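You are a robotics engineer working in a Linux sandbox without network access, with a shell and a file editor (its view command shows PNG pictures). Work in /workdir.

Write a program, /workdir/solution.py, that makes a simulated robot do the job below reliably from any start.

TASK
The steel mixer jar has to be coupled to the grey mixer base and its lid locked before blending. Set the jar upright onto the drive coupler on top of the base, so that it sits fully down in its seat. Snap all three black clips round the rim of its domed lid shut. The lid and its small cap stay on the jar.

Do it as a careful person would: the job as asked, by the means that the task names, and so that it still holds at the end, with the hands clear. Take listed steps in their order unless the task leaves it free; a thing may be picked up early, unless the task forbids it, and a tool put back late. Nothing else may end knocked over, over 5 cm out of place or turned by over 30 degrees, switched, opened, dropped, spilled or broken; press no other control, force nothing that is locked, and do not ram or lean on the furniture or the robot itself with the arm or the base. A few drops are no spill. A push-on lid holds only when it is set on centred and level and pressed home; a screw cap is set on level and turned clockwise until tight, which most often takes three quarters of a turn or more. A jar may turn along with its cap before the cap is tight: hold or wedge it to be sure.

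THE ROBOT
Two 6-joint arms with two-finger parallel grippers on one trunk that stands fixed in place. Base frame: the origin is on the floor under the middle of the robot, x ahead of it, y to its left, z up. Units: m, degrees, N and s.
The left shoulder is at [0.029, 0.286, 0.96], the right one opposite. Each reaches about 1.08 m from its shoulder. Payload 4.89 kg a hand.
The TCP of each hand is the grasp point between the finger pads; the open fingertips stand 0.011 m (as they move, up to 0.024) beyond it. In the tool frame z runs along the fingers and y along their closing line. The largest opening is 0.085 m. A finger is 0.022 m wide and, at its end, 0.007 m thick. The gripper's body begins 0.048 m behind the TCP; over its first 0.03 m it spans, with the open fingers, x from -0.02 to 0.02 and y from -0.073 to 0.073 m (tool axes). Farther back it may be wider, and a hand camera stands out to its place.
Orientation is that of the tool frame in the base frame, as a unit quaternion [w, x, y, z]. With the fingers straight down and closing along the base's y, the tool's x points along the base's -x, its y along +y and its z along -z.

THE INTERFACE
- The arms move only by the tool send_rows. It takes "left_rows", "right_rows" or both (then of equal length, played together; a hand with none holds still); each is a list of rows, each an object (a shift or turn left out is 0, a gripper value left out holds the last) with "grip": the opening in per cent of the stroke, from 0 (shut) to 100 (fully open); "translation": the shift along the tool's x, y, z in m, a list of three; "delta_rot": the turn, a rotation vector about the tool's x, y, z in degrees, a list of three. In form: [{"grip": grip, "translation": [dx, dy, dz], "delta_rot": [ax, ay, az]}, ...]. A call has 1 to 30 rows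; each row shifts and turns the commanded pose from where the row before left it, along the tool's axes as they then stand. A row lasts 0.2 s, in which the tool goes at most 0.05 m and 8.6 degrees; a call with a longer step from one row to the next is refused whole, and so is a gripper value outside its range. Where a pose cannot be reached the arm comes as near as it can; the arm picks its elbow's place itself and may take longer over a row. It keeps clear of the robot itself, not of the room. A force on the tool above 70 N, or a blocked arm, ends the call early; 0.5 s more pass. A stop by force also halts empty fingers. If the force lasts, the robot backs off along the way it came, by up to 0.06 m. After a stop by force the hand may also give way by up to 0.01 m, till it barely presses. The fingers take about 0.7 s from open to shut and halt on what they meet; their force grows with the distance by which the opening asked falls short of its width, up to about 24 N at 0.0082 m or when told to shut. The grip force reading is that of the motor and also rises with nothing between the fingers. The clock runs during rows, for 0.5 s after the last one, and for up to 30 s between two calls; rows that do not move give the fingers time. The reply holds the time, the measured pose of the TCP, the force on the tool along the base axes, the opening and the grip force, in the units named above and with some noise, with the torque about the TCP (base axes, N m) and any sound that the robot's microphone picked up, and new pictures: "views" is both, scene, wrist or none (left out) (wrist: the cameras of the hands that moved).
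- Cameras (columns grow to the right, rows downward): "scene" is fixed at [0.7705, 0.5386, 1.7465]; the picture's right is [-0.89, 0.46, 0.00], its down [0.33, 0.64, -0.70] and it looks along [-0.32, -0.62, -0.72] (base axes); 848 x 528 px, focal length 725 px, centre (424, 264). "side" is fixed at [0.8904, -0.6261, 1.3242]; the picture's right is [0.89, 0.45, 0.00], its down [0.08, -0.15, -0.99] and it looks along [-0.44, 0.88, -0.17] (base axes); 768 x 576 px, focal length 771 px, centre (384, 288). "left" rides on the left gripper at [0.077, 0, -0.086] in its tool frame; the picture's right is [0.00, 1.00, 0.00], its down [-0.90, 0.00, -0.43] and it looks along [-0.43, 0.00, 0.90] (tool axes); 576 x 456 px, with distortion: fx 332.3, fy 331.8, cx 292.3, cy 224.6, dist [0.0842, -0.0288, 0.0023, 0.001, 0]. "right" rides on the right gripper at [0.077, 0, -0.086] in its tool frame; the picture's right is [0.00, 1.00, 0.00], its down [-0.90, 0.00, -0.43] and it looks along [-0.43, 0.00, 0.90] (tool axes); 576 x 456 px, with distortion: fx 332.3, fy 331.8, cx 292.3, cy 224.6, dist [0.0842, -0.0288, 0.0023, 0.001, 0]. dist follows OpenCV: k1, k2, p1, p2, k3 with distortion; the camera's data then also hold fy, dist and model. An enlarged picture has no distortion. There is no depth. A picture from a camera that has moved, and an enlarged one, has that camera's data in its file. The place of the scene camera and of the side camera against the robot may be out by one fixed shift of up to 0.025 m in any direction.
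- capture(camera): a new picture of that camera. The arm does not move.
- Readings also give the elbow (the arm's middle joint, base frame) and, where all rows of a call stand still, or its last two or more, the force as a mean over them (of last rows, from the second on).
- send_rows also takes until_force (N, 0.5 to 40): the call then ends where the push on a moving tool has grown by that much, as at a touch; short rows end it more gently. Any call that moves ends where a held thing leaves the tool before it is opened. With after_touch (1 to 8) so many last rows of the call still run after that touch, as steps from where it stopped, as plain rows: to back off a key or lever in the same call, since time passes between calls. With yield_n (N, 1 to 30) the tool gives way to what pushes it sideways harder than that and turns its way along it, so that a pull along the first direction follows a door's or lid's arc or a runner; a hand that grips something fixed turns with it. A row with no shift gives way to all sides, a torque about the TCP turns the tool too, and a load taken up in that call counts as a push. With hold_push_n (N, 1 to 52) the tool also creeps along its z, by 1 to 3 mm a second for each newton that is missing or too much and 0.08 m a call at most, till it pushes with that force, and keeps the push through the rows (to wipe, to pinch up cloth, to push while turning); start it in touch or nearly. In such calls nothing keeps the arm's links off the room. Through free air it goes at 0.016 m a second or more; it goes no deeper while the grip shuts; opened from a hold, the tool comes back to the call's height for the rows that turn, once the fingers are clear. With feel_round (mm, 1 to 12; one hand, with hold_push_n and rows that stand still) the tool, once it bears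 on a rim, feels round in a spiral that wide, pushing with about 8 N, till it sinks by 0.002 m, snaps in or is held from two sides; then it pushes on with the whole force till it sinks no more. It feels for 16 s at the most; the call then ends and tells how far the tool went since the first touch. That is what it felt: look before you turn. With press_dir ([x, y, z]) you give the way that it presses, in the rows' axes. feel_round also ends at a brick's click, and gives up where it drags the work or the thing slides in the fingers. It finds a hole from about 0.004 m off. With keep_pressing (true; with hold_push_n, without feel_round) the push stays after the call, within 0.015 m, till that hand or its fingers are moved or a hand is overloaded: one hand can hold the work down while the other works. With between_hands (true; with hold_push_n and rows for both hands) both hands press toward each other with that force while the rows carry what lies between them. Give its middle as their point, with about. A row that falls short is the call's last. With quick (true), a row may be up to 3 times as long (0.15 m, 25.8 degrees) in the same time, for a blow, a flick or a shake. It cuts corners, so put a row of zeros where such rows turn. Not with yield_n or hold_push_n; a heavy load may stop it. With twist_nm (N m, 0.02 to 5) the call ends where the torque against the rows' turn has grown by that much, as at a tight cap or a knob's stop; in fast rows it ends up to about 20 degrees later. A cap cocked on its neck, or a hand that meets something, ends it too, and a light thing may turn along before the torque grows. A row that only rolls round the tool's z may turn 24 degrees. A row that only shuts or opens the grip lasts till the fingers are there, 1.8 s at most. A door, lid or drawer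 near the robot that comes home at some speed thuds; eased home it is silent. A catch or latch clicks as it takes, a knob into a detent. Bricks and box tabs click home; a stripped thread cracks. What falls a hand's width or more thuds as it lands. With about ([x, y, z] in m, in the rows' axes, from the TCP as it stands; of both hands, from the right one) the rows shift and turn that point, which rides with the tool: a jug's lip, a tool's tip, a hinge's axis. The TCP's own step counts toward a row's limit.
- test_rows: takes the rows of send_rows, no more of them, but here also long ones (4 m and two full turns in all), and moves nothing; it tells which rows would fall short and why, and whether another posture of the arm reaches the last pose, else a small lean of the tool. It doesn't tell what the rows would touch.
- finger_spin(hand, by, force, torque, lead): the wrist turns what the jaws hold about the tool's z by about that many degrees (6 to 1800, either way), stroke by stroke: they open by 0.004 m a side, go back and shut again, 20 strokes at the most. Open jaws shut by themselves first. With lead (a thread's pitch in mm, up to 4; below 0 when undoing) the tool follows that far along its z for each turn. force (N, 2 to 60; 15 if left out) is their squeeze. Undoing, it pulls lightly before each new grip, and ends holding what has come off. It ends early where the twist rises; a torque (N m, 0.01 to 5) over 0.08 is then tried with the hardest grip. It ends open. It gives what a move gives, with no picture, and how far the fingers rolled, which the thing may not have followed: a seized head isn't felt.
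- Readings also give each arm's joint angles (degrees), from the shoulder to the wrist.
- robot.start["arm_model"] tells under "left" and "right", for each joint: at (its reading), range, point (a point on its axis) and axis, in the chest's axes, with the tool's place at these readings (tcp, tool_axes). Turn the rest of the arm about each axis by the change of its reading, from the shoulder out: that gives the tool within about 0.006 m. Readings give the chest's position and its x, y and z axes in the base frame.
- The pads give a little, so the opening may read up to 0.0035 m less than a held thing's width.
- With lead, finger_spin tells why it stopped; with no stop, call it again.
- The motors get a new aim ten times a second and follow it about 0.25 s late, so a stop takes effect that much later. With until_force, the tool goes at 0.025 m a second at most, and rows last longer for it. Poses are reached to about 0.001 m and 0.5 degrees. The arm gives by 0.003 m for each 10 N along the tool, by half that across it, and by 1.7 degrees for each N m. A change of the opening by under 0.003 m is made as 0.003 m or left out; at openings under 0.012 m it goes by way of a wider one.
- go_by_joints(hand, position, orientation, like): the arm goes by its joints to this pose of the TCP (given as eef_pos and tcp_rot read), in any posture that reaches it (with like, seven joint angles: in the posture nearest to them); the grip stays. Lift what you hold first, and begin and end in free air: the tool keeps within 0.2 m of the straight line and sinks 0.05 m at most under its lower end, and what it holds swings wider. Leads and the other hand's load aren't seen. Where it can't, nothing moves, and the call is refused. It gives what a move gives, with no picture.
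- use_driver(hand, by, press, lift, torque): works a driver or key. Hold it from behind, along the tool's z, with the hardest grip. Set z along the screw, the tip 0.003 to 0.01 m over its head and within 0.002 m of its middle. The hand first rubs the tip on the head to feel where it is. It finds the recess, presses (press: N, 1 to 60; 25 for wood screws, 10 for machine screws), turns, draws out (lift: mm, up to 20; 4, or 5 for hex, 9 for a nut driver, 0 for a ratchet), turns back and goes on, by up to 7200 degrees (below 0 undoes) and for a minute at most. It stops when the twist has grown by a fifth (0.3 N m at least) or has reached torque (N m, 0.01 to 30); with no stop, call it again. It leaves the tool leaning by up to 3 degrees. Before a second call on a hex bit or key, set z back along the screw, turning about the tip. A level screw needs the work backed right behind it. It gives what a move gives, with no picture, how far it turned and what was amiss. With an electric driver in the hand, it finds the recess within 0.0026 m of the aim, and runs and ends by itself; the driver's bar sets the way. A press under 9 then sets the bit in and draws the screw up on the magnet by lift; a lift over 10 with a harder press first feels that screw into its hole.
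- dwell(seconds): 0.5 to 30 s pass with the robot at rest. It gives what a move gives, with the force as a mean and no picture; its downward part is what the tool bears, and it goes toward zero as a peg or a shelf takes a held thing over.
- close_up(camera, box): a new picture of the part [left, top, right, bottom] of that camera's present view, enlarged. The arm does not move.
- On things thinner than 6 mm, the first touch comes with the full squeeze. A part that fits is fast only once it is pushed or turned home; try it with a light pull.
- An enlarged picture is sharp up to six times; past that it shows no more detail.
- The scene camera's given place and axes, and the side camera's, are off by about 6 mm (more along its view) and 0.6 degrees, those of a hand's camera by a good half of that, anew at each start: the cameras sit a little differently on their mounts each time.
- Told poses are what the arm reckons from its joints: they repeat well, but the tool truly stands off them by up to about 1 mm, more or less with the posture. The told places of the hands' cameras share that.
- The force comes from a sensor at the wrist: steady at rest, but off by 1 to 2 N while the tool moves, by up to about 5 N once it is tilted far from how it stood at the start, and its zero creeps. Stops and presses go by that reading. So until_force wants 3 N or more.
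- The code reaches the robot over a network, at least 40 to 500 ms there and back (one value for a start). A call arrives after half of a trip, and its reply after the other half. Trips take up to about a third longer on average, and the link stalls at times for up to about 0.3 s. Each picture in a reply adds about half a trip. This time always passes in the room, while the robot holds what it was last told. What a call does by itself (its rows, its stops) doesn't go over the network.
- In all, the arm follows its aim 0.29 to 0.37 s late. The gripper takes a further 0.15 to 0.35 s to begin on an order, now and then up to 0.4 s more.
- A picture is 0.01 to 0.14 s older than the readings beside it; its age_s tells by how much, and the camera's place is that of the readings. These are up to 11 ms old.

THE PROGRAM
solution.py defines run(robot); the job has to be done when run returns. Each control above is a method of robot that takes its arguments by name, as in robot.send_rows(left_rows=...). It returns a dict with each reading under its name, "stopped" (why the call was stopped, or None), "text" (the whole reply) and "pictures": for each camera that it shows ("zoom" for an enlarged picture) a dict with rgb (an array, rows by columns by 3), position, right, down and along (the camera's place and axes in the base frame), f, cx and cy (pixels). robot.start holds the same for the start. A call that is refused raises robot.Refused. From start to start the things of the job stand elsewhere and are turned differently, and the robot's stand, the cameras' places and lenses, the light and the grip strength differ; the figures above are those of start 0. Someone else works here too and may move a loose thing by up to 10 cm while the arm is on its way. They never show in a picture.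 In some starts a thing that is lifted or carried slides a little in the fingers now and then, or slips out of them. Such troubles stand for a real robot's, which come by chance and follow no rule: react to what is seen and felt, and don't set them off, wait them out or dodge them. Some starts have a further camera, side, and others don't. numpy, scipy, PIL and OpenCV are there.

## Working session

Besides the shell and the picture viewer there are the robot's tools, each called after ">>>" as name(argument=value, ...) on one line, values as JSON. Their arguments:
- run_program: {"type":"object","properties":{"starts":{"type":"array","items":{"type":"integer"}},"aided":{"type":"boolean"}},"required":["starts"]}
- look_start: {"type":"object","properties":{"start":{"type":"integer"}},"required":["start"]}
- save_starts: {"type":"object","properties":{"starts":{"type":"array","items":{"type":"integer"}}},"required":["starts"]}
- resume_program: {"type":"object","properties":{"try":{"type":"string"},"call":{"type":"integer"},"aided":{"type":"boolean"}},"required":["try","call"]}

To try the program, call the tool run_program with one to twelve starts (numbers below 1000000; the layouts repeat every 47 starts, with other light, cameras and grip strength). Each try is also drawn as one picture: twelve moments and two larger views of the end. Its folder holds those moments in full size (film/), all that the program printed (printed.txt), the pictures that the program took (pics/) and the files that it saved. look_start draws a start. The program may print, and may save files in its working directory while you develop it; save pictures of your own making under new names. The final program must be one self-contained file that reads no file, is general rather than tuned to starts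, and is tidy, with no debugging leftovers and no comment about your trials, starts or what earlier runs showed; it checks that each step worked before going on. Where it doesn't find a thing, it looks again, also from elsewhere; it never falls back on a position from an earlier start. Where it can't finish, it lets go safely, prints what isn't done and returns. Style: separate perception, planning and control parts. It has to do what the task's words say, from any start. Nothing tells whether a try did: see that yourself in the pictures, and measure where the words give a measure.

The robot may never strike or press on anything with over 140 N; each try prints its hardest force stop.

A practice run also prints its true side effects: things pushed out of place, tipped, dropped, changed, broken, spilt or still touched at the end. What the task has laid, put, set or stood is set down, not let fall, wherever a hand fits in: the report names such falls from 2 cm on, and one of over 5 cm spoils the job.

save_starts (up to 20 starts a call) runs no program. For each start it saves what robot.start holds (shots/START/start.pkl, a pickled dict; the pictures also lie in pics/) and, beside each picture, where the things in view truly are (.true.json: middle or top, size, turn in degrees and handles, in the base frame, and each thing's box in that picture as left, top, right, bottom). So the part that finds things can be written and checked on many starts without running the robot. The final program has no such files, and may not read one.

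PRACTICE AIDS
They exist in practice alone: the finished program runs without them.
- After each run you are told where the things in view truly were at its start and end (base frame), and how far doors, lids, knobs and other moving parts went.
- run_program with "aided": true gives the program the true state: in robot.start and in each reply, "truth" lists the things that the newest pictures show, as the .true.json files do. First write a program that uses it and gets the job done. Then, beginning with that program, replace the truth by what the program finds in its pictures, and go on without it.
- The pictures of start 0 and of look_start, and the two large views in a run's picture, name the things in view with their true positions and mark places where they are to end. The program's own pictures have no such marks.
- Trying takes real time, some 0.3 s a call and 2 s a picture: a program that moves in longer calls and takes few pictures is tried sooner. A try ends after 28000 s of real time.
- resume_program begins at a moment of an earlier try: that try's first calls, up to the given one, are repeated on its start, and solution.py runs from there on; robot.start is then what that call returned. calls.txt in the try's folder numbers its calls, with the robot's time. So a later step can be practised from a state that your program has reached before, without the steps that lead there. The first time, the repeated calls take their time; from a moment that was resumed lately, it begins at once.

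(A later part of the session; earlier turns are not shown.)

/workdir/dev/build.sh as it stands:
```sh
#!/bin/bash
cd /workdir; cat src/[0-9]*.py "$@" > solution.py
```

```bash
cd /workdir && bash dev/build.sh && wc -l solution.py && python3 -c "import solution; print('ok')" && sed -n 1,420p solution.py
```

```text
1183 solution.py
ok
"""Couple the mixer jar to its base, then snap the three clips of its lid shut.

The jar is too heavy to hang level from a pinch on its handle, so both open
hands are forked under its rim and carry it between them. If the handle is in
the way of the forks, or would leave a clip out of reach, the jar is first
turned on the counter by its handle. The clips are swung shut with the closed
fingertips.

Parts: geometry helpers, shapes of the things, perception, planning, control
and the job that ties them together.
"""

from dataclasses import dataclass

import cv2
import numpy as np
from scipy.optimize import least_squares
from scipy.spatial.transform import Rotation

SIDES = ("left", "right")
OTHER = {"left": "right", "right": "left"}


class Unfinished(Exception):
    """The job cannot be carried on; the message says why."""

# ---------------------------------------------------------------------------
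# Geometry helpers (metres and degrees; a pose is a 4 x 4 matrix in the base frame)
# ---------------------------------------------------------------------------

UP = np.array([0.0, 0.0, 1.0])


def sin(degrees):
    return np.sin(np.radians(degrees))


def cos(degrees):
    return np.cos(np.radians(degrees))


def atan2(y, x):
    return np.degrees(np.arctan2(y, x))


def wrap(degrees):
    return (degrees + 180.0) % 360.0 - 180.0


def unit(vector):
    return vector / np.linalg.norm(vector, axis=-1, keepdims=True)


def radial(azimuth):
    """Level unit vector(s) toward the given azimuth(s)."""
    return np.stack([cos(azimuth), sin(azimuth), np.zeros_like(azimuth, dtype=float)], axis=-1)


def slanted(azimuth, lean):
    """Unit vector that leans from straight up toward an azimuth."""
    return sin(lean) * radial(azimuth) + cos(lean) * UP


def make_pose(x_axis, z_axis, position):
    pose = np.eye(4)
    pose[:3] = np.column_stack([x_axis, np.cross(z_axis, x_axis), z_axis, position])
    return pose


def shifted(pose, shift):
    moved = pose.copy()
    moved[:3, 3] += shift
    return moved


def backed(pose, distance):
    """The pose drawn back along the fingers."""
    return shifted(pose, -distance * pose[:3, 2])


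def relative(first, second):
    """Shift and turn (rotation vector, degrees) from one pose to another, in the first one's axes."""
    step = np.linalg.inv(first) @ second
    return step[:3, 3], Rotation.from_matrix(step[:3, :3]).as_rotvec(degrees=True)


def stepped(pose, shift, turn):
    """The pose after a shift and a turn in its own axes."""
    step = np.eye(4)
    step[:3, :3], step[:3, 3] = Rotation.from_rotvec(turn, degrees=True).as_matrix(), shift
    return pose @ step


def blend(first, second, share):
    shift, turn = relative(first, second)
    return stepped(first, share * shift, share * turn)


def steps_between(first, second, step, turn=8.0):
    shift, rotation = relative(first, second)
    return max(1, int(np.ceil(max(np.linalg.norm(shift) / step, np.linalg.norm(rotation) / turn))))


def thinned(poses, step=0.035):
    """The fewest of a path's close poses that stay a row apart, without the first."""
    kept = poses[:1]
    for pose, following in zip(poses[1:], poses[2:]):
        if steps_between(kept[-1], following, step) > 1:
            kept.append(pose)
    return kept[1:] + poses[-1:]


# ---------------------------------------------------------------------------
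# Shapes of the things. Heights on the jar count from its foot, azimuths from its handle.
# ---------------------------------------------------------------------------

COUNTER_HEIGHT = 0.90       # only sets the plane in which the first, rough search looks
SEAT_HEIGHT = 0.18          # floor of the seat above the counter
SEAT_DEPTH = 0.016          # lip of the seat above its floor

WALL_RADIUS = 0.070         # of the jar, just under its rim
RIM_RADIUS = 0.080
RIM_UNDERSIDE = 0.166
RIM_TOP = 0.176
GASKET = (0.071, 0.178)             # radius and height of the black ring round the dome
HANDLE_GRASP = (0.101, 0.135)       # radius and height at which the handle is pinched
HANDLE_WIDTH = 0.023
CLIP_AZIMUTHS = np.array([34.5, 154.3, 276.5])
CLIPS = range(len(CLIP_AZIMUTHS))
CLIP_WIDTH = 0.016
CLIP_HINGE = (0.073, 0.186)         # radius and height

# Level circles at which the brightness changes: radius, height, and 1 where the outside is the lighter, else -1.
HOLE_EDGE = (0.0235, 0.0, 1)
LIP_EDGES = ((0.0583, SEAT_DEPTH, 1), (0.0605, SEAT_DEPTH, -1))
SEAT_EDGES = (HOLE_EDGE, *LIP_EDGES)
DOME_EDGE = (0.0676, 0.179, 1)
RIM_EDGES = ((0.0743, 0.177, -1), (0.0794, 0.1715, 1))
JAR_EDGES = (DOME_EDGE, *RIM_EDGES)


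@dataclass(frozen=True)
class Jar:
    foot: np.ndarray                # middle of its underside
    yaw: float | None = None        # azimuth of its handle, once known

    def point(self, azimuth, radius, height):
        """The point at a base-frame azimuth and a radius from the jar's axis, and a height."""
        return self.foot + np.asarray(radius)[..., None] * radial(azimuth) + np.asarray(height)[..., None] * UP


# ---------------------------------------------------------------------------
# Perception
# ---------------------------------------------------------------------------

WORK_MIDDLE, WORK_HALF = (0.65, 0.0), 0.5       # the square that the wide search covers: all that is in reach
AZIMUTHS = np.arange(0.0, 360.0, 0.5)


def camera_pose(picture):
    return make_pose(np.array(picture["right"]), np.array(picture["along"]), np.array(picture["position"]))


class View:
    """A picture, and where points of the room lie in it."""

    def __init__(self, picture, pose):
        self.picture = picture
        self.pose = pose
        self.place = pose[:3, 3]
        self.grey = np.log(np.asarray(picture["rgb"], np.float32).mean(axis=2) + 12.0)

    def project(self, points):
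        x, y, z = np.moveaxis((points - self.place) @ self.pose[:3, :3], -1, 0)
        x, y = x / np.maximum(z, 1e-3), y / np.maximum(z, 1e-3)
        k1, k2, p1, p2, k3 = self.picture.get("dist", np.zeros(5))
        square = np.minimum(x * x + y * y, 2.0)
        gain = 1 + k1 * square + k2 * square ** 2 + k3 * square ** 3
        x, y = (x * gain + 2 * p1 * x * y + p2 * (square + 2 * x * x),
                y * gain + 2 * p2 * x * y + p1 * (square + 2 * y * y))
        return np.stack([self.picture["f"] * x + self.picture["cx"],
                         self.picture.get("fy", self.picture["f"]) * y + self.picture["cy"]], axis=-1)

    def sample(self, points):
        """Logarithm of the brightness at a grid of points; NaN outside the picture."""
        pixels = np.clip(self.project(points) - 0.5, -9.0, 9999.0).astype(np.float32)
        return cv2.remap(self.grey, pixels, None, cv2.INTER_LINEAR, borderValue=np.nan)

    def without(self, point, radius):
        """The same view with a ball round the point blanked out."""
        view = View(self.picture, self.pose)
        column, row = self.project(point)
        rows, columns = np.indices(self.grey.shape)
        size = self.picture["f"] * radius / np.linalg.norm(point - self.place)
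        view.grey[np.hypot(columns - column, rows - row) < size] = np.nan
        return view


class Eyes:
    """Takes pictures, and allows for how a hand's camera has been found to sit on its mount."""

    def __init__(self, robot, hand_poses):
        self.robot = robot
        self.first = robot.start["pictures"]
        self.mounts = {side: np.linalg.inv(hand_poses[side]) @ camera_pose(self.first[side]) for side in SIDES}
        self.errors = {camera: np.eye(4) for camera in self.first}

    def view(self, camera, picture):
        return View(picture, camera_pose(picture) @ self.errors[camera])

    def look(self, camera):
        return self.view(camera, self.robot.capture(camera=camera)["pictures"][camera])

    def zoom(self, side, hand_pose, target, radius):
        """An enlarged picture that covers so much around the target."""
        whole = View(self.first[side], hand_pose @ self.mounts[side])
        size = np.array(whole.grey.shape[::-1])
        half = whole.picture["f"] * radius / np.linalg.norm(target - whole.place) * size / size[1]
        half = np.minimum(half, size / 2)
        middle = np.clip(whole.project(target), half, size - half)
        box = [int(round(edge)) for edge in (*(middle - half), *(middle + half))]
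        return self.view(side, self.robot.close_up(camera=side, box=box)["pictures"]["zoom"])


def match_edges(view, edges, middle, half, rises):
    """Where the circles fit best, within half of the middle and at one of the rises over it, and how well (to 1)."""
    cell = np.clip(np.linalg.norm(middle - view.place) / view.picture["f"], 0.001, 0.0018)
    rim = int(max(edges)[0] / cell) + 3
    line = np.arange(-int(half / cell) - rim, int(half / cell) + rim + 1) * cell
    grid = middle + np.stack(np.meshgrid(line, line, [0.0]), axis=-1)[:, :, 0]
    x, y = np.meshgrid(*[np.arange(-rim, rim + 1) * cell] * 2)
    distance = np.hypot(x, y) + 1e-9
    best, match = middle, -1.0
    for rise in rises:
        votes = 0.0
        for radius, height, sign in edges:
            plan = cv2.GaussianBlur(view.sample(grid + (rise + height) * UP), (5, 5), 0.8)
            slopes = np.nan_to_num(np.gradient(plan)[::-1])
            slopes /= np.hypot(*slopes) + 0.03
            ring = np.maximum(1.0 - np.abs(distance - radius) / cell, 0.0)
            for slope, outward in zip(slopes, (x / distance, y / distance)):
                votes = votes + cv2.filter2D(slope, -1, sign * outward * ring / ring.sum())
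        votes = votes[rim:-rim, rim:-rim] / len(edges)
        peak = np.unravel_index(np.argmax(votes), votes.shape)
        if votes[peak] > match:
            best, match = grid[rim:-rim, rim:-rim][peak] + rise * UP, votes[peak]
    return best, match


def trace_edge(view, middle, edge, window):
    """Points of an expected circle, their outward directions, and how far outward of them the edge is seen."""
    radius, height, sign = edge
    outward, offsets = radial(AZIMUTHS[::4]), np.arange(-window - 0.001, window + 0.00101, 0.0001)
    points = middle + height * UP + radius * outward
    strip = cv2.GaussianBlur(view.sample(points[:, None] + offsets[:, None] * outward[:, None]), (13, 3), 2.5)
    slopes = sign * np.nan_to_num(np.gradient(strip, offsets, axis=1))[:, 9:-9]
    steepest = slopes.argmax(axis=1)
    found = (slopes.max(axis=1) > 40.0) & (steepest > 0) & (steepest < slopes.shape[1] - 1)
    return points[found], outward[found], offsets[9:-9][steepest[found]]


def fit_edges(view, edges, middle):
    """The circles' middle to a fraction of a pixel, and the share of their length that is seen there."""
    for window in (0.0015, 0.0012, 0.001, 0.0008):
        traces = [trace_edge(view, middle, edge, window) for edge in edges]
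        points, outward, offsets = map(np.concatenate, zip(*traces))
        if len(offsets) < 30:
            return middle, 0.0
        rays = points - view.place
        effects = np.column_stack([outward[:, :2], -np.sum(outward * rays, axis=1) / rays[:, 2]])
        fit = least_squares(lambda shift: (effects @ shift - offsets) / window, np.zeros(3),
                            loss="cauchy", f_scale=0.25)
        middle = middle + fit.x
    return middle, np.sum(np.abs(fit.fun) < 0.5) / (len(AZIMUTHS[::4]) * len(edges))


def spot(view, edges, level):
    """Roughly where on a level a wide view shows a thing with these circles, and how well they match."""
    middle, match = match_edges(view, edges, np.append(WORK_MIDDLE, level), WORK_HALF, np.linspace(-0.03, 0.03, 4))
    return np.append(middle[:2], level), match


def spot_seat(view):
    seat, match = spot(view, SEAT_EDGES, COUNTER_HEIGHT + SEAT_HEIGHT)
    return seat if match > 0.32 else None


def spot_jar(view, seat):
    """On the counter or on the base; the seat is blanked for the first, as its lip could pass for the gasket."""
    foot, match = max(spot(view.without(seat + SEAT_DEPTH * UP, 0.08), JAR_EDGES, seat[2] - SEAT_HEIGHT),
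                      spot(view, JAR_EDGES, seat[2]), key=lambda spotted: spotted[1])
    return Jar(foot) if match > 0.26 else None


def measure_seat(view, guess):
    seat, match = match_edges(view, SEAT_EDGES, guess, 0.05, np.linspace(-0.04, 0.04, 21))
    starts = [seat + depth * unit(seat - view.place) for depth in (0.0, -0.004, 0.004)]
    seat, share = max((fit_edges(view, SEAT_EDGES, start) for start in starts), key=lambda fit: fit[1])
    return seat if match > 0.45 and share > 0.5 else None


def calibrate(sightings):
    """The seat, and the camera's offset in its own axes, from pairs of a camera pose and where it saw the seat."""
    terms = [np.hstack([np.eye(3), -pose[:3, :3]]) for pose, _ in sightings] + [0.05 * np.eye(3, 6, 3)]
    values = [seen for _, seen in sightings] + [np.zeros(3)]
    solution = np.linalg.lstsq(np.vstack(terms), np.concatenate(values), rcond=None)[0]
    return solution[:3], shifted(np.eye(4), solution[3:])


def spokes(view, foot, radii, height, width):
    """All round the jar: the brightness of a spoke so wide, and by how much its flanks are lighter."""
    line = view.sample(Jar(foot).point(AZIMUTHS[:, None], np.linspace(*radii, 12), height)).mean(axis=1)
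    line = np.nan_to_num(line, nan=view.grey.min())
    apart = np.abs(wrap(AZIMUTHS[:, None] - AZIMUTHS)) / atan2(width / 2, np.mean(radii))
    spoke, flanks = (band @ line / band.sum(axis=1) for band in (apart < 0.9, (apart > 1.2) & (apart < 2.2)))
    return spoke, flanks - spoke


def measure_yaw(view, foot, expected):
    """The clips give the yaw to a third of a turn; the black handle, helped by what is expected, settles it."""
    _, contrast = spokes(view, foot, (0.072, 0.086), 0.18, CLIP_WIDTH)
    clips = np.mean([np.interp(AZIMUTHS + clip, AZIMUTHS, contrast, period=360.0) for clip in CLIP_AZIMUTHS], axis=0)
    brightness, contrast = spokes(view, foot, (0.09, 0.106), 0.157, HANDLE_WIDTH)
    gasket = np.nanmedian(view.sample(Jar(foot).point(AZIMUTHS[:, None], *GASKET)))
    handle = contrast - np.maximum(brightness - gasket, -0.3)
    if expected is not None:
        handle += 0.6 * (np.abs(wrap(AZIMUTHS - expected)) < 20.0)
    options = [np.argmax(np.where(np.abs(wrap(AZIMUTHS - AZIMUTHS[clips.argmax()] - turn)) < 6.0, clips, -1.0))
               for turn in (0.0, 120.0, 240.0)]
    _, second, best = sorted(options, key=lambda option: handle[option])
    return AZIMUTHS[best] if clips[best] > 0.25 and handle[best] - handle[second] > 0.5 else None


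def measure_jar(view, rough):
    """The upright jar in a view from above, near where it was thought to be; its yaw stays None if in doubt."""
    foot, match = match_edges(view, JAR_EDGES, rough.foot, 0.13, np.linspace(-0.01, 0.02, 7))
    foot, share = fit_edges(view, RIM_EDGES, foot)
    return Jar(foot, measure_yaw(view, foot, rough.yaw)) if match > 0.3 and share > 0.35 else None


def jar_in_place(view, jar):
    """Whether the part of the rim that an approaching hand sees fits where the jar was as well as anywhere about."""
    here, about = (match_edges(view, JAR_EDGES, jar.foot, half, (-0.004, 0.0, 0.004))[1] for half in (0.009, 0.11))
    return here > max(0.11, 0.75 * about)


def open_clips(view, jar):
    """The clips that stand out from the rim."""
    _, contrast = spokes(view, jar.foot, (0.09, 0.096), 0.2, CLIP_WIDTH)
    return {clip for clip in CLIPS if np.interp(jar.yaw + CLIP_AZIMUTHS[clip], AZIMUTHS, contrast, period=360.0) > 0.45}


def is_seated(jar, seat):
    """On the coupler's teeth the jar stands 6 mm higher than in its seat, and on the lip higher still."""
    return abs(jar.foot[2] - seat[2]) < 0.003 and np.linalg.norm(jar.foot[:2] - seat[:2]) < 0.007


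# ---------------------------------------------------------------------------
# Planning
# ---------------------------------------------------------------------------

OPEN_WIDTH = 0.085
FINGER_HALF_WIDTH = 0.011
TIP_OPEN, TIP_SHUT = 0.011, 0.024   # how far the fingertips stand beyond the TCP

FORK_PITCH = 22.0           # the forks point this far below level, which keeps the wrists off their singularity
FORK_SPREAD = 170.0         # azimuth of the right fork, counted from the left one
FORK_HANDLE_GAP = 60.0      # least azimuth between a fork and the handle
FORK_WALL = np.sqrt(WALL_RADIUS ** 2 - (OPEN_WIDTH / 2) ** 2)
FORK_RIM = np.sqrt(RIM_RADIUS ** 2 - (OPEN_WIDTH / 2) ** 2)
FORK_PLAY = 0.001           # from the fingertips to the wall while the jar hangs by its rim
FORK_DROP = 0.008           # the forks go in and out this far under the rim
FORK_CLEAR = 0.035          # from the wall to where the forks are clear of the rim
STAND_OFF = 0.15            # a hand waits this far back from a jar on the counter
STAND_OFF_ON_BASE = 0.01    # the arms do not reach much farther round the base
CARRY_HEIGHT = SEAT_DEPTH + 0.02    # of the jar's foot over the seat's floor
PINCH_OPENING = 0.055


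class ArmModel:
    """Closed-form kinematics of one arm with its elbow up, and balls that cover its links."""

    LOW = np.array([-150.0, -85.0, 14.0, -60.0, 14.0, -168.0])
    HIGH = np.array([150.0, 105.0, 155.0, 215.0, 165.0, 168.0])

    def __init__(self, start, side):
        model = start["arm_model"][side]
        points, axes = np.array(model["point"]), np.array(model["axis"])
        self.mirror = np.array([1.0, np.sign(points[0, 1]), 1.0])
        self.base = points[0] + start["chest position"]
        self.upper = np.linalg.norm(np.cross(points[3] - points[0], axes[1]))
        self.fore = np.linalg.norm(np.cross(points[4] - points[3], axes[1]))
        self.offset = abs((points[5] - points[0]) @ axes[1])
        self.wrist = abs((points[6] - points[5]) @ axes[5])
        self.hand = abs((model["tcp"] - points[5]) @ axes[6])

    def joints(self, pose):
        """Joint angles for a pose; one beyond reach gives a straight elbow, which is out of range."""
        x_axis, z_axis = pose[:3, 0] * self.mirror, pose[:3, 2] * self.mirror
        centre = (pose[:3, 3] - self.base) * self.mirror - self.hand * z_axis
        reach = np.sqrt(max(centre[:2] @ centre[:2] - self.offset ** 2, 1e-6))
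        heading = atan2(centre[1], centre[0]) + atan2(self.offset, reach)
        ahead, inward = radial(heading), radial(heading - 90.0)
        pitch = atan2(-z_axis @ ahead, -z_axis[2])
        link = slanted(heading, pitch + 90.0)
        out, up = reach - self.wrist * cos(pitch), centre[2] + self.wrist * sin(pitch)
        bend = (out ** 2 + up ** 2 - self.upper ** 2 - self.fore ** 2) / (2 * self.upper * self.fore)
        elbow = np.degrees(np.arccos(np.clip(bend, -1, 1)))
        shoulder = atan2(out, up) - atan2(self.fore * sin(elbow), self.upper + self.fore * cos(elbow))
        swing = np.degrees(np.arccos(np.clip(z_axis @ inward, -1, 1)))
        roll = atan2(np.cross(link, x_axis) @ z_axis, -link @ x_axis)
        return np.array([-heading, shoulder, elbow, shoulder + elbow - pitch, swing, roll])

    def margin(self, joints):
        """Degrees left to the nearest end of a joint's working range."""
        return min((joints - self.LOW).min(), (self.HIGH - joints).min())

    def forward(self, joints):
        """The TCP's pose, and the corners of the arm from its shoulder to the middle of its wrist."""
        heading, pitch = -joints[0], joints[1] + joints[2] - joints[3]
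```

```bash
cd /workdir && sed -n 420,800p solution.py
```

```text
        heading, pitch = -joints[0], joints[1] + joints[2] - joints[3]
        inward, link = radial(heading - 90.0), slanted(heading, pitch + 90.0)
        aside = self.offset * inward
        elbow = self.upper * slanted(heading, joints[1])
        wrist = elbow + self.fore * slanted(heading, joints[1] + joints[2])
        corners = np.array([aside, elbow + aside, elbow, wrist, wrist + aside, wrist + aside + self.wrist * link])
        z_axis = cos(joints[4]) * inward - sin(joints[4]) * slanted(heading, pitch)
        x_axis = sin(joints[5]) * np.cross(z_axis, link) - cos(joints[5]) * link
        corners, x_axis, z_axis = self.base + corners * self.mirror, x_axis * self.mirror, z_axis * self.mirror
        return make_pose(x_axis, z_axis, corners[-1] + self.hand * z_axis), corners

    def balls(self, joints, opening):
        """Balls (x, y, z, radius) over the upper arm and forearm, the wrist, the hand and the finger pads."""
        pose, corners = self.forward(joints)

        def chain(index, count, radius):
            return np.column_stack([np.linspace(corners[index], corners[index + 1], count), np.full(count, radius)])

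        gap = opening / 2
        tip = TIP_SHUT - (TIP_SHUT - TIP_OPEN) * (opening / OPEN_WIDTH) ** 2
        hand = [[0, 0, -0.065, 0.028], [0, 0, -0.12, 0.046], [0, 0, -0.16, 0.042], [0, 0, -0.2, 0.046],
                [0, 0, -0.26, 0.055], [0.082, 0, -0.098, 0.027], [-0.042, 0, -0.1, 0.03]]
        pads = []
        for sign in (1, -1):
            hand += [[0, sign * (gap + 0.018), tip - 0.048, 0.018], [0, sign * 0.025, -0.08, 0.025],
                     [0, sign * (0.04 + 0.55 * gap), -0.043 - 0.3 * gap, 0.016],
                     [0, sign * (0.055 + 0.25 * gap), -0.063 - 0.4 * gap, 0.014]]
            pads += [[0, sign * (gap + 0.005), tip - depth, 0.014] for depth in (0.01, 0.028)]
        hand, pads = np.array(hand), np.array(pads)
        for part in (hand, pads):
            part[:, :3] = part[:, :3] @ pose[:3, :3].T + pose[:3, 3]
        return {"arm": np.vstack([chain(0, 8, 0.062), chain(1, 2, 0.065), chain(2, 8, 0.048)]),
                "wrist": np.vstack([chain(3, 3, 0.055), chain(4, 2, 0.055)]), "hand": hand, "pads": pads}


def gap_between(balls, others):
    distance = np.linalg.norm(balls[:, None, :3] - others[None, :, :3], axis=-1)
    return (distance - balls[:, None, 3] - others[None, :, 3]).min()


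def gap_to_posts(balls, posts):
    """Least distance from balls to upright posts (x, y, height of the top, radius)."""
    posts = np.array(posts)
    aside = np.linalg.norm(balls[:, None, :2] - posts[None, :, :2], axis=-1) - posts[None, :, 3]
    above = balls[:, None, 2] - posts[None, :, 2]
    distance = np.hypot(np.maximum(aside, 0), np.maximum(above, 0)) + np.minimum(np.maximum(aside, above), 0)
    return (distance - balls[:, None, 3]).min()


def jar_posts(jar, handle=True, clips=CLIPS):
    """Posts that cover the jar; with its yaw unknown they cover the handle and clips all round."""
    posts = [[*(jar.foot + height * UP), radius]
             for radius, height in ((0.081, 0.18), (0.068, 0.208), (0.056, 0.228), (0.042, 0.242), (0.028, 0.28))]
    if jar.yaw is None:
        return posts + [[*(jar.foot + 0.205 * UP), 0.115]]
    posts += [[*jar.point(jar.yaw + CLIP_AZIMUTHS[i], 0.088, 0.203), 0.014] for i in clips]
    return posts + ([[*jar.point(jar.yaw, 0.098, 0.163), 0.017]] if handle else [])


def base_posts(seat):
    return [[*(seat + height * UP), radius] for radius, height in ((0.075, SEAT_DEPTH), (0.09, -0.03), (0.115, -0.08))]


def fork_poses(foot, azimuth, gap=FORK_PLAY, drop=0.0):
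    """Both open hands with their upper edges under the rim of a jar that stands or hangs at foot."""
    height = RIM_UNDERSIDE - (FORK_RIM - FORK_WALL - FORK_PLAY) * np.tan(np.radians(FORK_PITCH)) - drop
    poses = {}
    for side, angle in zip(SIDES, (azimuth, azimuth + FORK_SPREAD)):
        x_axis, z_axis = slanted(angle, -FORK_PITCH), -slanted(angle, 90.0 - FORK_PITCH)
        corner = foot + (FORK_WALL + gap) * radial(angle) + height * UP
        poses[side] = make_pose(x_axis, z_axis, corner - FINGER_HALF_WIDTH * x_axis - TIP_OPEN * z_axis)
    return poses


def fork_stand_off(foot, azimuth, distance):
    return {side: backed(pose, distance) for side, pose in fork_poses(foot, azimuth, FORK_CLEAR, FORK_DROP).items()}


def fork_way(feet, azimuths, gap):
    """Stages in which the forks move the jar's foot from one place to another and turn between two azimuths."""
    count = int(max(np.linalg.norm(feet[1] - feet[0]) / 0.02, abs(azimuths[1] - azimuths[0]) / 2.0)) + 2
    return [fork_poses(foot, azimuth, gap)
            for foot, azimuth in zip(np.linspace(*feet, count)[1:], np.linspace(*azimuths, count)[1:])]


def pinch_pose(jar, lean, camera_sign):
    """The hand on the handle, leaning out from the jar."""
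    return make_pose(camera_sign * slanted(jar.yaw, lean + 90.0), -slanted(jar.yaw, lean),
                     jar.point(jar.yaw, *HANDLE_GRASP))


def clip_stroke(jar, azimuth, aside, lean, camera_sign, depth=0.0):
    """Poses in which the edge of the shut fingertips rides a clip's back from open to shut, and leaves it."""
    push = -slanted(azimuth, 75.0)
    z_axis = -slanted(azimuth + aside, lean)
    leading = unit(push - (push @ z_axis) * z_axis)
    arc = [0.022 * np.array([cos(angle), sin(angle)]) for angle in np.arange(45.0, -46.0, -15.0)]
    track = [(0.045, 0.055), (0.018, 0.026), *arc, (0.0125 - depth, -0.018), (0.03, -0.012), (0.055, 0.015)]
    return [make_pose(camera_sign * leading, z_axis,
                      jar.point(azimuth, CLIP_HINGE[0] + out, CLIP_HINGE[1] + up)
                      - FINGER_HALF_WIDTH * leading - TIP_SHUT * z_axis) for out, up in track]


@dataclass(frozen=True)
class Carry:
    """Azimuths of the left fork where the jar is taken up and where it is set down."""
    take: float
    put: float
    stand_off: float


@dataclass(frozen=True)
class Swing:
    """The arm and poses that turn the standing jar by its handle, and where that leaves the jar."""
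    side: str
    poses: list
    result: Jar


class SeatSearch:
    """Belief about the shift that lets the hanging jar's foot slip into the seat."""

    def __init__(self):
        axis = np.linspace(-0.012, 0.012, 49)
        self.shifts = np.stack(np.meshgrid(axis, axis, [0.0]), axis=-1)[:, :, 0]
        self.belief = (1.0 + (np.linalg.norm(self.shifts, axis=-1) / 0.003) ** 2) ** -2

    def best(self):
        return self.shifts.reshape(-1, 3)[np.argmax(cv2.GaussianBlur(self.belief, (0, 0), 2.0))]

    def missed(self, contact):
        """At the best shift the foot stood on the lip, which bore it on the side that contact points to."""
        away = self.shifts - self.best()
        distance = np.linalg.norm(away, axis=-1)
        toward_contact = away @ unit(contact) / np.maximum(distance, 1e-6)
        self.belief *= (1.05 - np.exp(-(distance / 0.001) ** 2)) * (0.05 + np.exp(-2.5 * (1.0 + toward_contact)))
        self.belief = cv2.GaussianBlur(self.belief / self.belief.max(), (0, 0), 1.0)


class Planner:
    """Finds reachable, clear poses and paths from what is known of the jar and the seat."""

    MAST = [[-0.08, 0.0, 1.7, 0.05]]
    HEAD = np.array([[-0.02, 0.0, 1.57, 0.11]])

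    def __init__(self, start, mounts):
        self.arms = {side: ArmModel(start, side) for side in SIDES}
        self.mounts = mounts
        self.parked = {side: self.covering(side, self.park(side), OPEN_WIDTH) for side in SIDES}
        self.jar = None
        self.seat = None
        self.workable = None

    def set_seat(self, seat):
        """Take in the seat's place, and work out the jar's yaws (every 5 degrees) that leave all clips in reach."""
        self.seat = seat
        seated = Jar(seat, 0.0)
        posts = jar_posts(seated, handle=False, clips=())
        reached = np.array([self.press(seated, azimuth, posts) is not None for azimuth in np.arange(0.0, 360.0, 5.0)])
        reached = reached & np.roll(reached, 1) & np.roll(reached, -1)
        self.workable = np.all([np.roll(reached, -round(clip / 5.0)) for clip in CLIP_AZIMUTHS], axis=0)

    def park(self, side):
        base = self.arms[side].base
        return make_pose(-radial(0.0), -UP, base + [0.28, 0.12 * np.sign(base[1]), 0.46])

    def covering(self, side, pose, opening):
        arm = self.arms[side]
        return np.vstack(list(arm.balls(arm.joints(pose), opening).values()))

    def posts(self):
        return (jar_posts(self.jar) if self.jar else []) + (base_posts(self.seat) if self.seat is not None else [])

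    def gaps(self, side, joints, opening, posts, others, pads=True):
        """Least distances from the arm to the posts, to the rest of the robot and from its hand to its own links."""
        parts = self.arms[side].balls(joints, opening)
        balls = np.vstack([part for name, part in parts.items() if pads or name != "pads"])
        return np.array([gap_to_posts(balls, posts) if posts else 1.0,
                         min(gap_to_posts(balls, self.MAST), gap_between(balls, np.vstack([self.HEAD, others]))),
                         min(gap_between(parts["hand"], parts["arm"]), gap_between(parts["wrist"], parts["arm"][:7]))])

    def feasible(self, side, poses, opening, posts, room, pads=True):
        """Whether the arm can pass through the poses, the other one parked, with so much room to the posts."""
        arm = self.arms[side]
        path = []
        for pose in poses:
            path.append(arm.joints(pose))
            if arm.margin(path[-1]) < 0 or len(path) > 1 and abs(path[-1][5] - path[-2][5]) > 180:
                return False
        return all(np.all(self.gaps(side, joints, opening, posts, self.parked[OTHER[side]], pads) > (room, 0.04, 0.015))
                   for joints in path)

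    def transit(self, side, poses, openings, goal):
        """Poses of a free move to the goal, even in the joints, by way of other places where need be."""
        arm, posts = self.arms[side], self.posts()
        others = self.covering(OTHER[side], poses[OTHER[side]], openings[OTHER[side]])
        first, last, park = arm.joints(poses[side]), arm.joints(goal), arm.joints(self.park(side))
        floor = min(COUNTER_HEIGHT + 0.35, poses[side][2, 3], goal[2, 3]) - 0.01

        def gaps(joints):
            return self.gaps(side, joints, openings[side], posts, others)

        def ways_out(pose, joints):
            options = [arm.joints(shifted(backed(pose, back), rise * UP))
                       for back, rise in ((0.0, 0.12), (0.05, 0.05), (0.05, 0.18), (0.15, 0.1), (-0.05, 0.22))]
            options += [joints + share * np.append(park[:5] - joints[:5], 0.0) for share in (0.3, 0.6, 1.0)]
            return [[]] + [[option] for option in options if arm.margin(option) > 0]

        def sampled(corners):
            legs = [np.linspace(a, b, int(np.abs(b - a).max() / 2.0) + 2)[1:] for a, b in zip(corners, corners[1:])]
            return np.vstack(legs)

        routes = [[first, *out, *back, last] for out in ways_out(poses[side], first) for back in ways_out(goal, last)]
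        routes.sort(key=lambda route: np.linalg.norm(np.diff(route, axis=0), axis=1).sum())
        at_ends = np.minimum(gaps(first), gaps(last)) - 0.005
        for wanted in ((0.1, 0.04, 0.02), (0.03, 0.025, 0.01), (0.015, 0.01, 0.005)):
            least = np.minimum(wanted, at_ends)
            for path in map(sampled, routes):
                if all(arm.forward(joints)[0][2, 3] > floor and np.all(gaps(joints) > least)
                       for joints in (*path[::8], *path)):
                    return thinned([poses[side], *(arm.forward(joints)[0] for joints in path[:-1]), goal])
        return None

    def from_park(self, side, goal, opening):
        """Whether there is a free way to the goal while both arms are parked."""
        poses = {each: self.park(each) for each in SIDES}
        return self.transit(side, poses, {side: opening, OTHER[side]: OPEN_WIDTH}, goal) is not None

    def viewpoint(self, side, target, distance, tilt=0.0, aside=0.0, roll=0.0):
        """A hand pose whose camera looks down on the target, tilted from the arm's own direction plus aside.

        The view is bent toward the arm as far as reach demands, and the wrist is turned as near to roll as it goes.
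        """
        arm, posts = self.arms[side], self.posts()
        toward = arm.base - target
        home = atan2(toward[1], toward[0])
        for share in np.linspace(0.0, 1.0, 9):
            away = unit((1 - share) * slanted(home + aside, tilt) + share * slanted(home, 50.0))
            options = []
            for spin in np.arange(0.0, 360.0, 15.0):
                right = unit(np.cross(radial(spin), away))
                along = -cos(5.0) * away + sin(5.0) * np.cross(-away, right)
                pose = make_pose(right, along, target + distance * away) @ np.linalg.inv(self.mounts[side])
                joints = arm.joints(pose)
                if arm.margin(joints) > 3 and abs(joints[4] - 90) < 60:
                    options.append((abs(joints[5] - roll), spin, pose))
            for _, _, pose in sorted(options):
                if self.feasible(side, [pose], OPEN_WIDTH, posts, 0.03):
                    return pose
        return None

    def press(self, jar, azimuth, posts, depth=0.0):
        """The arm and stroke for the clip at this azimuth, as nearly head-on as an arm can reach."""
        options = [(abs(aside) + abs(lean - 50.0), aside, lean)
                   for aside in np.arange(-75.0, 76.0, 15.0) for lean in (40.0, 50.0, 60.0, 70.0)]
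        for _, aside, lean in sorted(options):
            found = []
            for side, arm in self.arms.items():
                for camera_sign in (-1, 1):
                    stroke = clip_stroke(jar, azimuth, aside, lean, camera_sign, depth)
                    corners = [stroke[i] for i in (0, 1, 5, -3, -1)]
                    if self.feasible(side, corners, 0.0, posts, 0.006, pads=False):
                        found.append((min(arm.margin(arm.joints(pose)) for pose in corners), side, camera_sign, stroke))
            if found:
                _, side, _, stroke = max(found)
                return side, stroke
        return None

    def press_clip(self, jar, clip, depth=0.0):
        others = [index for index in CLIPS if index != clip]
        return self.press(jar, jar.yaw + CLIP_AZIMUTHS[clip], jar_posts(jar, clips=others), depth)

    def fork_azimuths(self, foot, rise, stand_off=None):
        """Azimuths at which both forks can lift a jar at foot and, given a stand-off, get in and out."""
        posts, found = base_posts(self.seat), []
        for azimuth in np.arange(55.0, 131.0, 2.5):
            stages = [fork_stand_off(foot, azimuth, share * stand_off) for share in (1.0, 0.65, 0.3) if stand_off]
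            stages += [fork_poses(foot, azimuth, 0.0, FORK_DROP), fork_poses(foot + rise * UP, azimuth)]
            if all(self.feasible(side, [stage[side] for stage in stages], OPEN_WIDTH, posts, 0.015) for side in SIDES):
                found.append(azimuth)
        return np.array(found)

    def on_counter(self, foot):
        return foot[2] < self.seat[2] - SEAT_HEIGHT / 2

    def carries(self, foot):
        """For a jar at foot, a function that gives the best carry at a yaw, or None where the handle is amiss."""
        stand_off = STAND_OFF if self.on_counter(foot) else STAND_OFF_ON_BASE
        takes = self.fork_azimuths(foot, self.seat[2] + CARRY_HEIGHT - foot[2], stand_off)
        puts = self.fork_azimuths(self.seat, CARRY_HEIGHT, STAND_OFF_ON_BASE)
        options = sorted((abs(take - put) + abs(take - takes.mean()) + 2 * abs(put - puts.mean()), take, put)
                         for take in takes for put in puts if abs(take - put) <= 25.0)

        def best(yaw):
            for _, take, put in options:
                handle = yaw - take
                if (min(abs(wrap(handle)), abs(wrap(handle - FORK_SPREAD))) >= FORK_HANDLE_GAP
                        and self.workable[round((put + handle) / 5.0) % len(self.workable)]):
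                    return Carry(take, put, stand_off)
            return None

        return best

    def swing(self, jar):
        """The least turn by the handle, if need be with a pull clear of the base, after which a carry can follow."""
        clear = unit(np.append(self.seat[:2] - [0.3, 0.1] - jar.foot[:2], 0.0))
        for pull in (0.0, 0.04, 0.08) if self.on_counter(jar.foot) else (0.0,):
            carry_at = self.carries(jar.foot + pull * clear)
            for spare in (15.0, 8.0):
                turns = [turn for turn in sorted(np.arange(-180.0, 180.0, 5.0), key=abs)
                         if all(carry_at(jar.yaw + turn + error) for error in (-spare, 0.0, spare))]
                nearest = [turn for turn in turns if not turn or turn - 5.0 * np.sign(turn) not in turns]
                for share in (1.0, 0.6, 0.3):
                    for turn in nearest:
                        swing = self.pinch(jar, share * turn, share * pull * clear)
                        if swing:
                            return swing
        return None

    def pinch(self, jar, turn, shift):
        """The swing by so much, if one grasp on the handle can make it."""
        count = int(max(abs(turn) / 3.0, np.linalg.norm(shift) / 0.005)) + 2
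        stations = [Jar(jar.foot + share * shift, jar.yaw + share * turn) for share in np.linspace(0.0, 1.0, count)]
        body = jar_posts(jar, handle=False)
        for lean in (25.0, 35.0, 15.0, 50.0):
            found = []
            for side, arm in self.arms.items():
                for camera_sign in (1, -1):
                    poses = [pinch_pose(station, lean, camera_sign) for station in stations]
                    path = [backed(poses[0], STAND_OFF), *poses[::3], poses[-1], backed(poses[-1], STAND_OFF)]
                    if (self.feasible(side, path, PINCH_OPENING, base_posts(self.seat), 0.015)
                            and self.feasible(side, poses[:1], PINCH_OPENING, body, 0.002, pads=False)):
                        found.append((min(arm.margin(arm.joints(pose)) for pose in path), side, camera_sign, poses))
            for _, side, _, poses in sorted(found, reverse=True):
                if all(self.from_park(side, backed(pose, STAND_OFF), PINCH_OPENING) for pose in (poses[0], poses[-1])):
                    return Swing(side, poses, stations[-1])
        return None

    def twist_range(self, put):
        """The two azimuths, either side of put, between which the forks can turn the jar in its seat."""
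        azimuths = self.fork_azimuths(self.seat, SEAT_DEPTH)
        near = azimuths[np.abs(azimuths - put) <= 12.5]
        return near.min(initial=put), near.max(initial=put)


# ---------------------------------------------------------------------------
# Control
# ---------------------------------------------------------------------------

ROWS_PER_CALL = 30
TOUCH_FORCE = 4.0
JAR_WEIGHT = (6.0, 14.0)        # what the forks should bear together
ABOVE_LIP = SEAT_DEPTH + 0.005  # heights of the jar's foot over the seat's floor while it is let down
PAST_LIP = SEAT_DEPTH - 0.002
PAST_TEETH = 0.0045


class Hands:
    """Moves the hands through poses and keeps their latest readings.

    A stage maps each hand that takes part to its pose.
    """

    def __init__(self, robot):
        self.robot = robot
        self.pose, self.opening = {}, {}
        self.sounds = []
        self.note(robot.start)
        self.aim = dict(self.pose)

    def note(self, reply):
        for side in SIDES:
            if f"{side}_eef_pos" in reply:
                turn = Rotation.from_quat(np.roll(reply[f"{side}_tcp_rot"], -1)).as_matrix()
                self.pose[side] = make_pose(turn[:, 0], turn[:, 2], reply[f"{side}_eef_pos"])
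                self.opening[side] = reply[f"{side}_opening"]
        if reply.get("heard"):
            self.sounds.append(str(reply["heard"]))
        return reply

    def follow(self, stages, step=0.04, **options):
```

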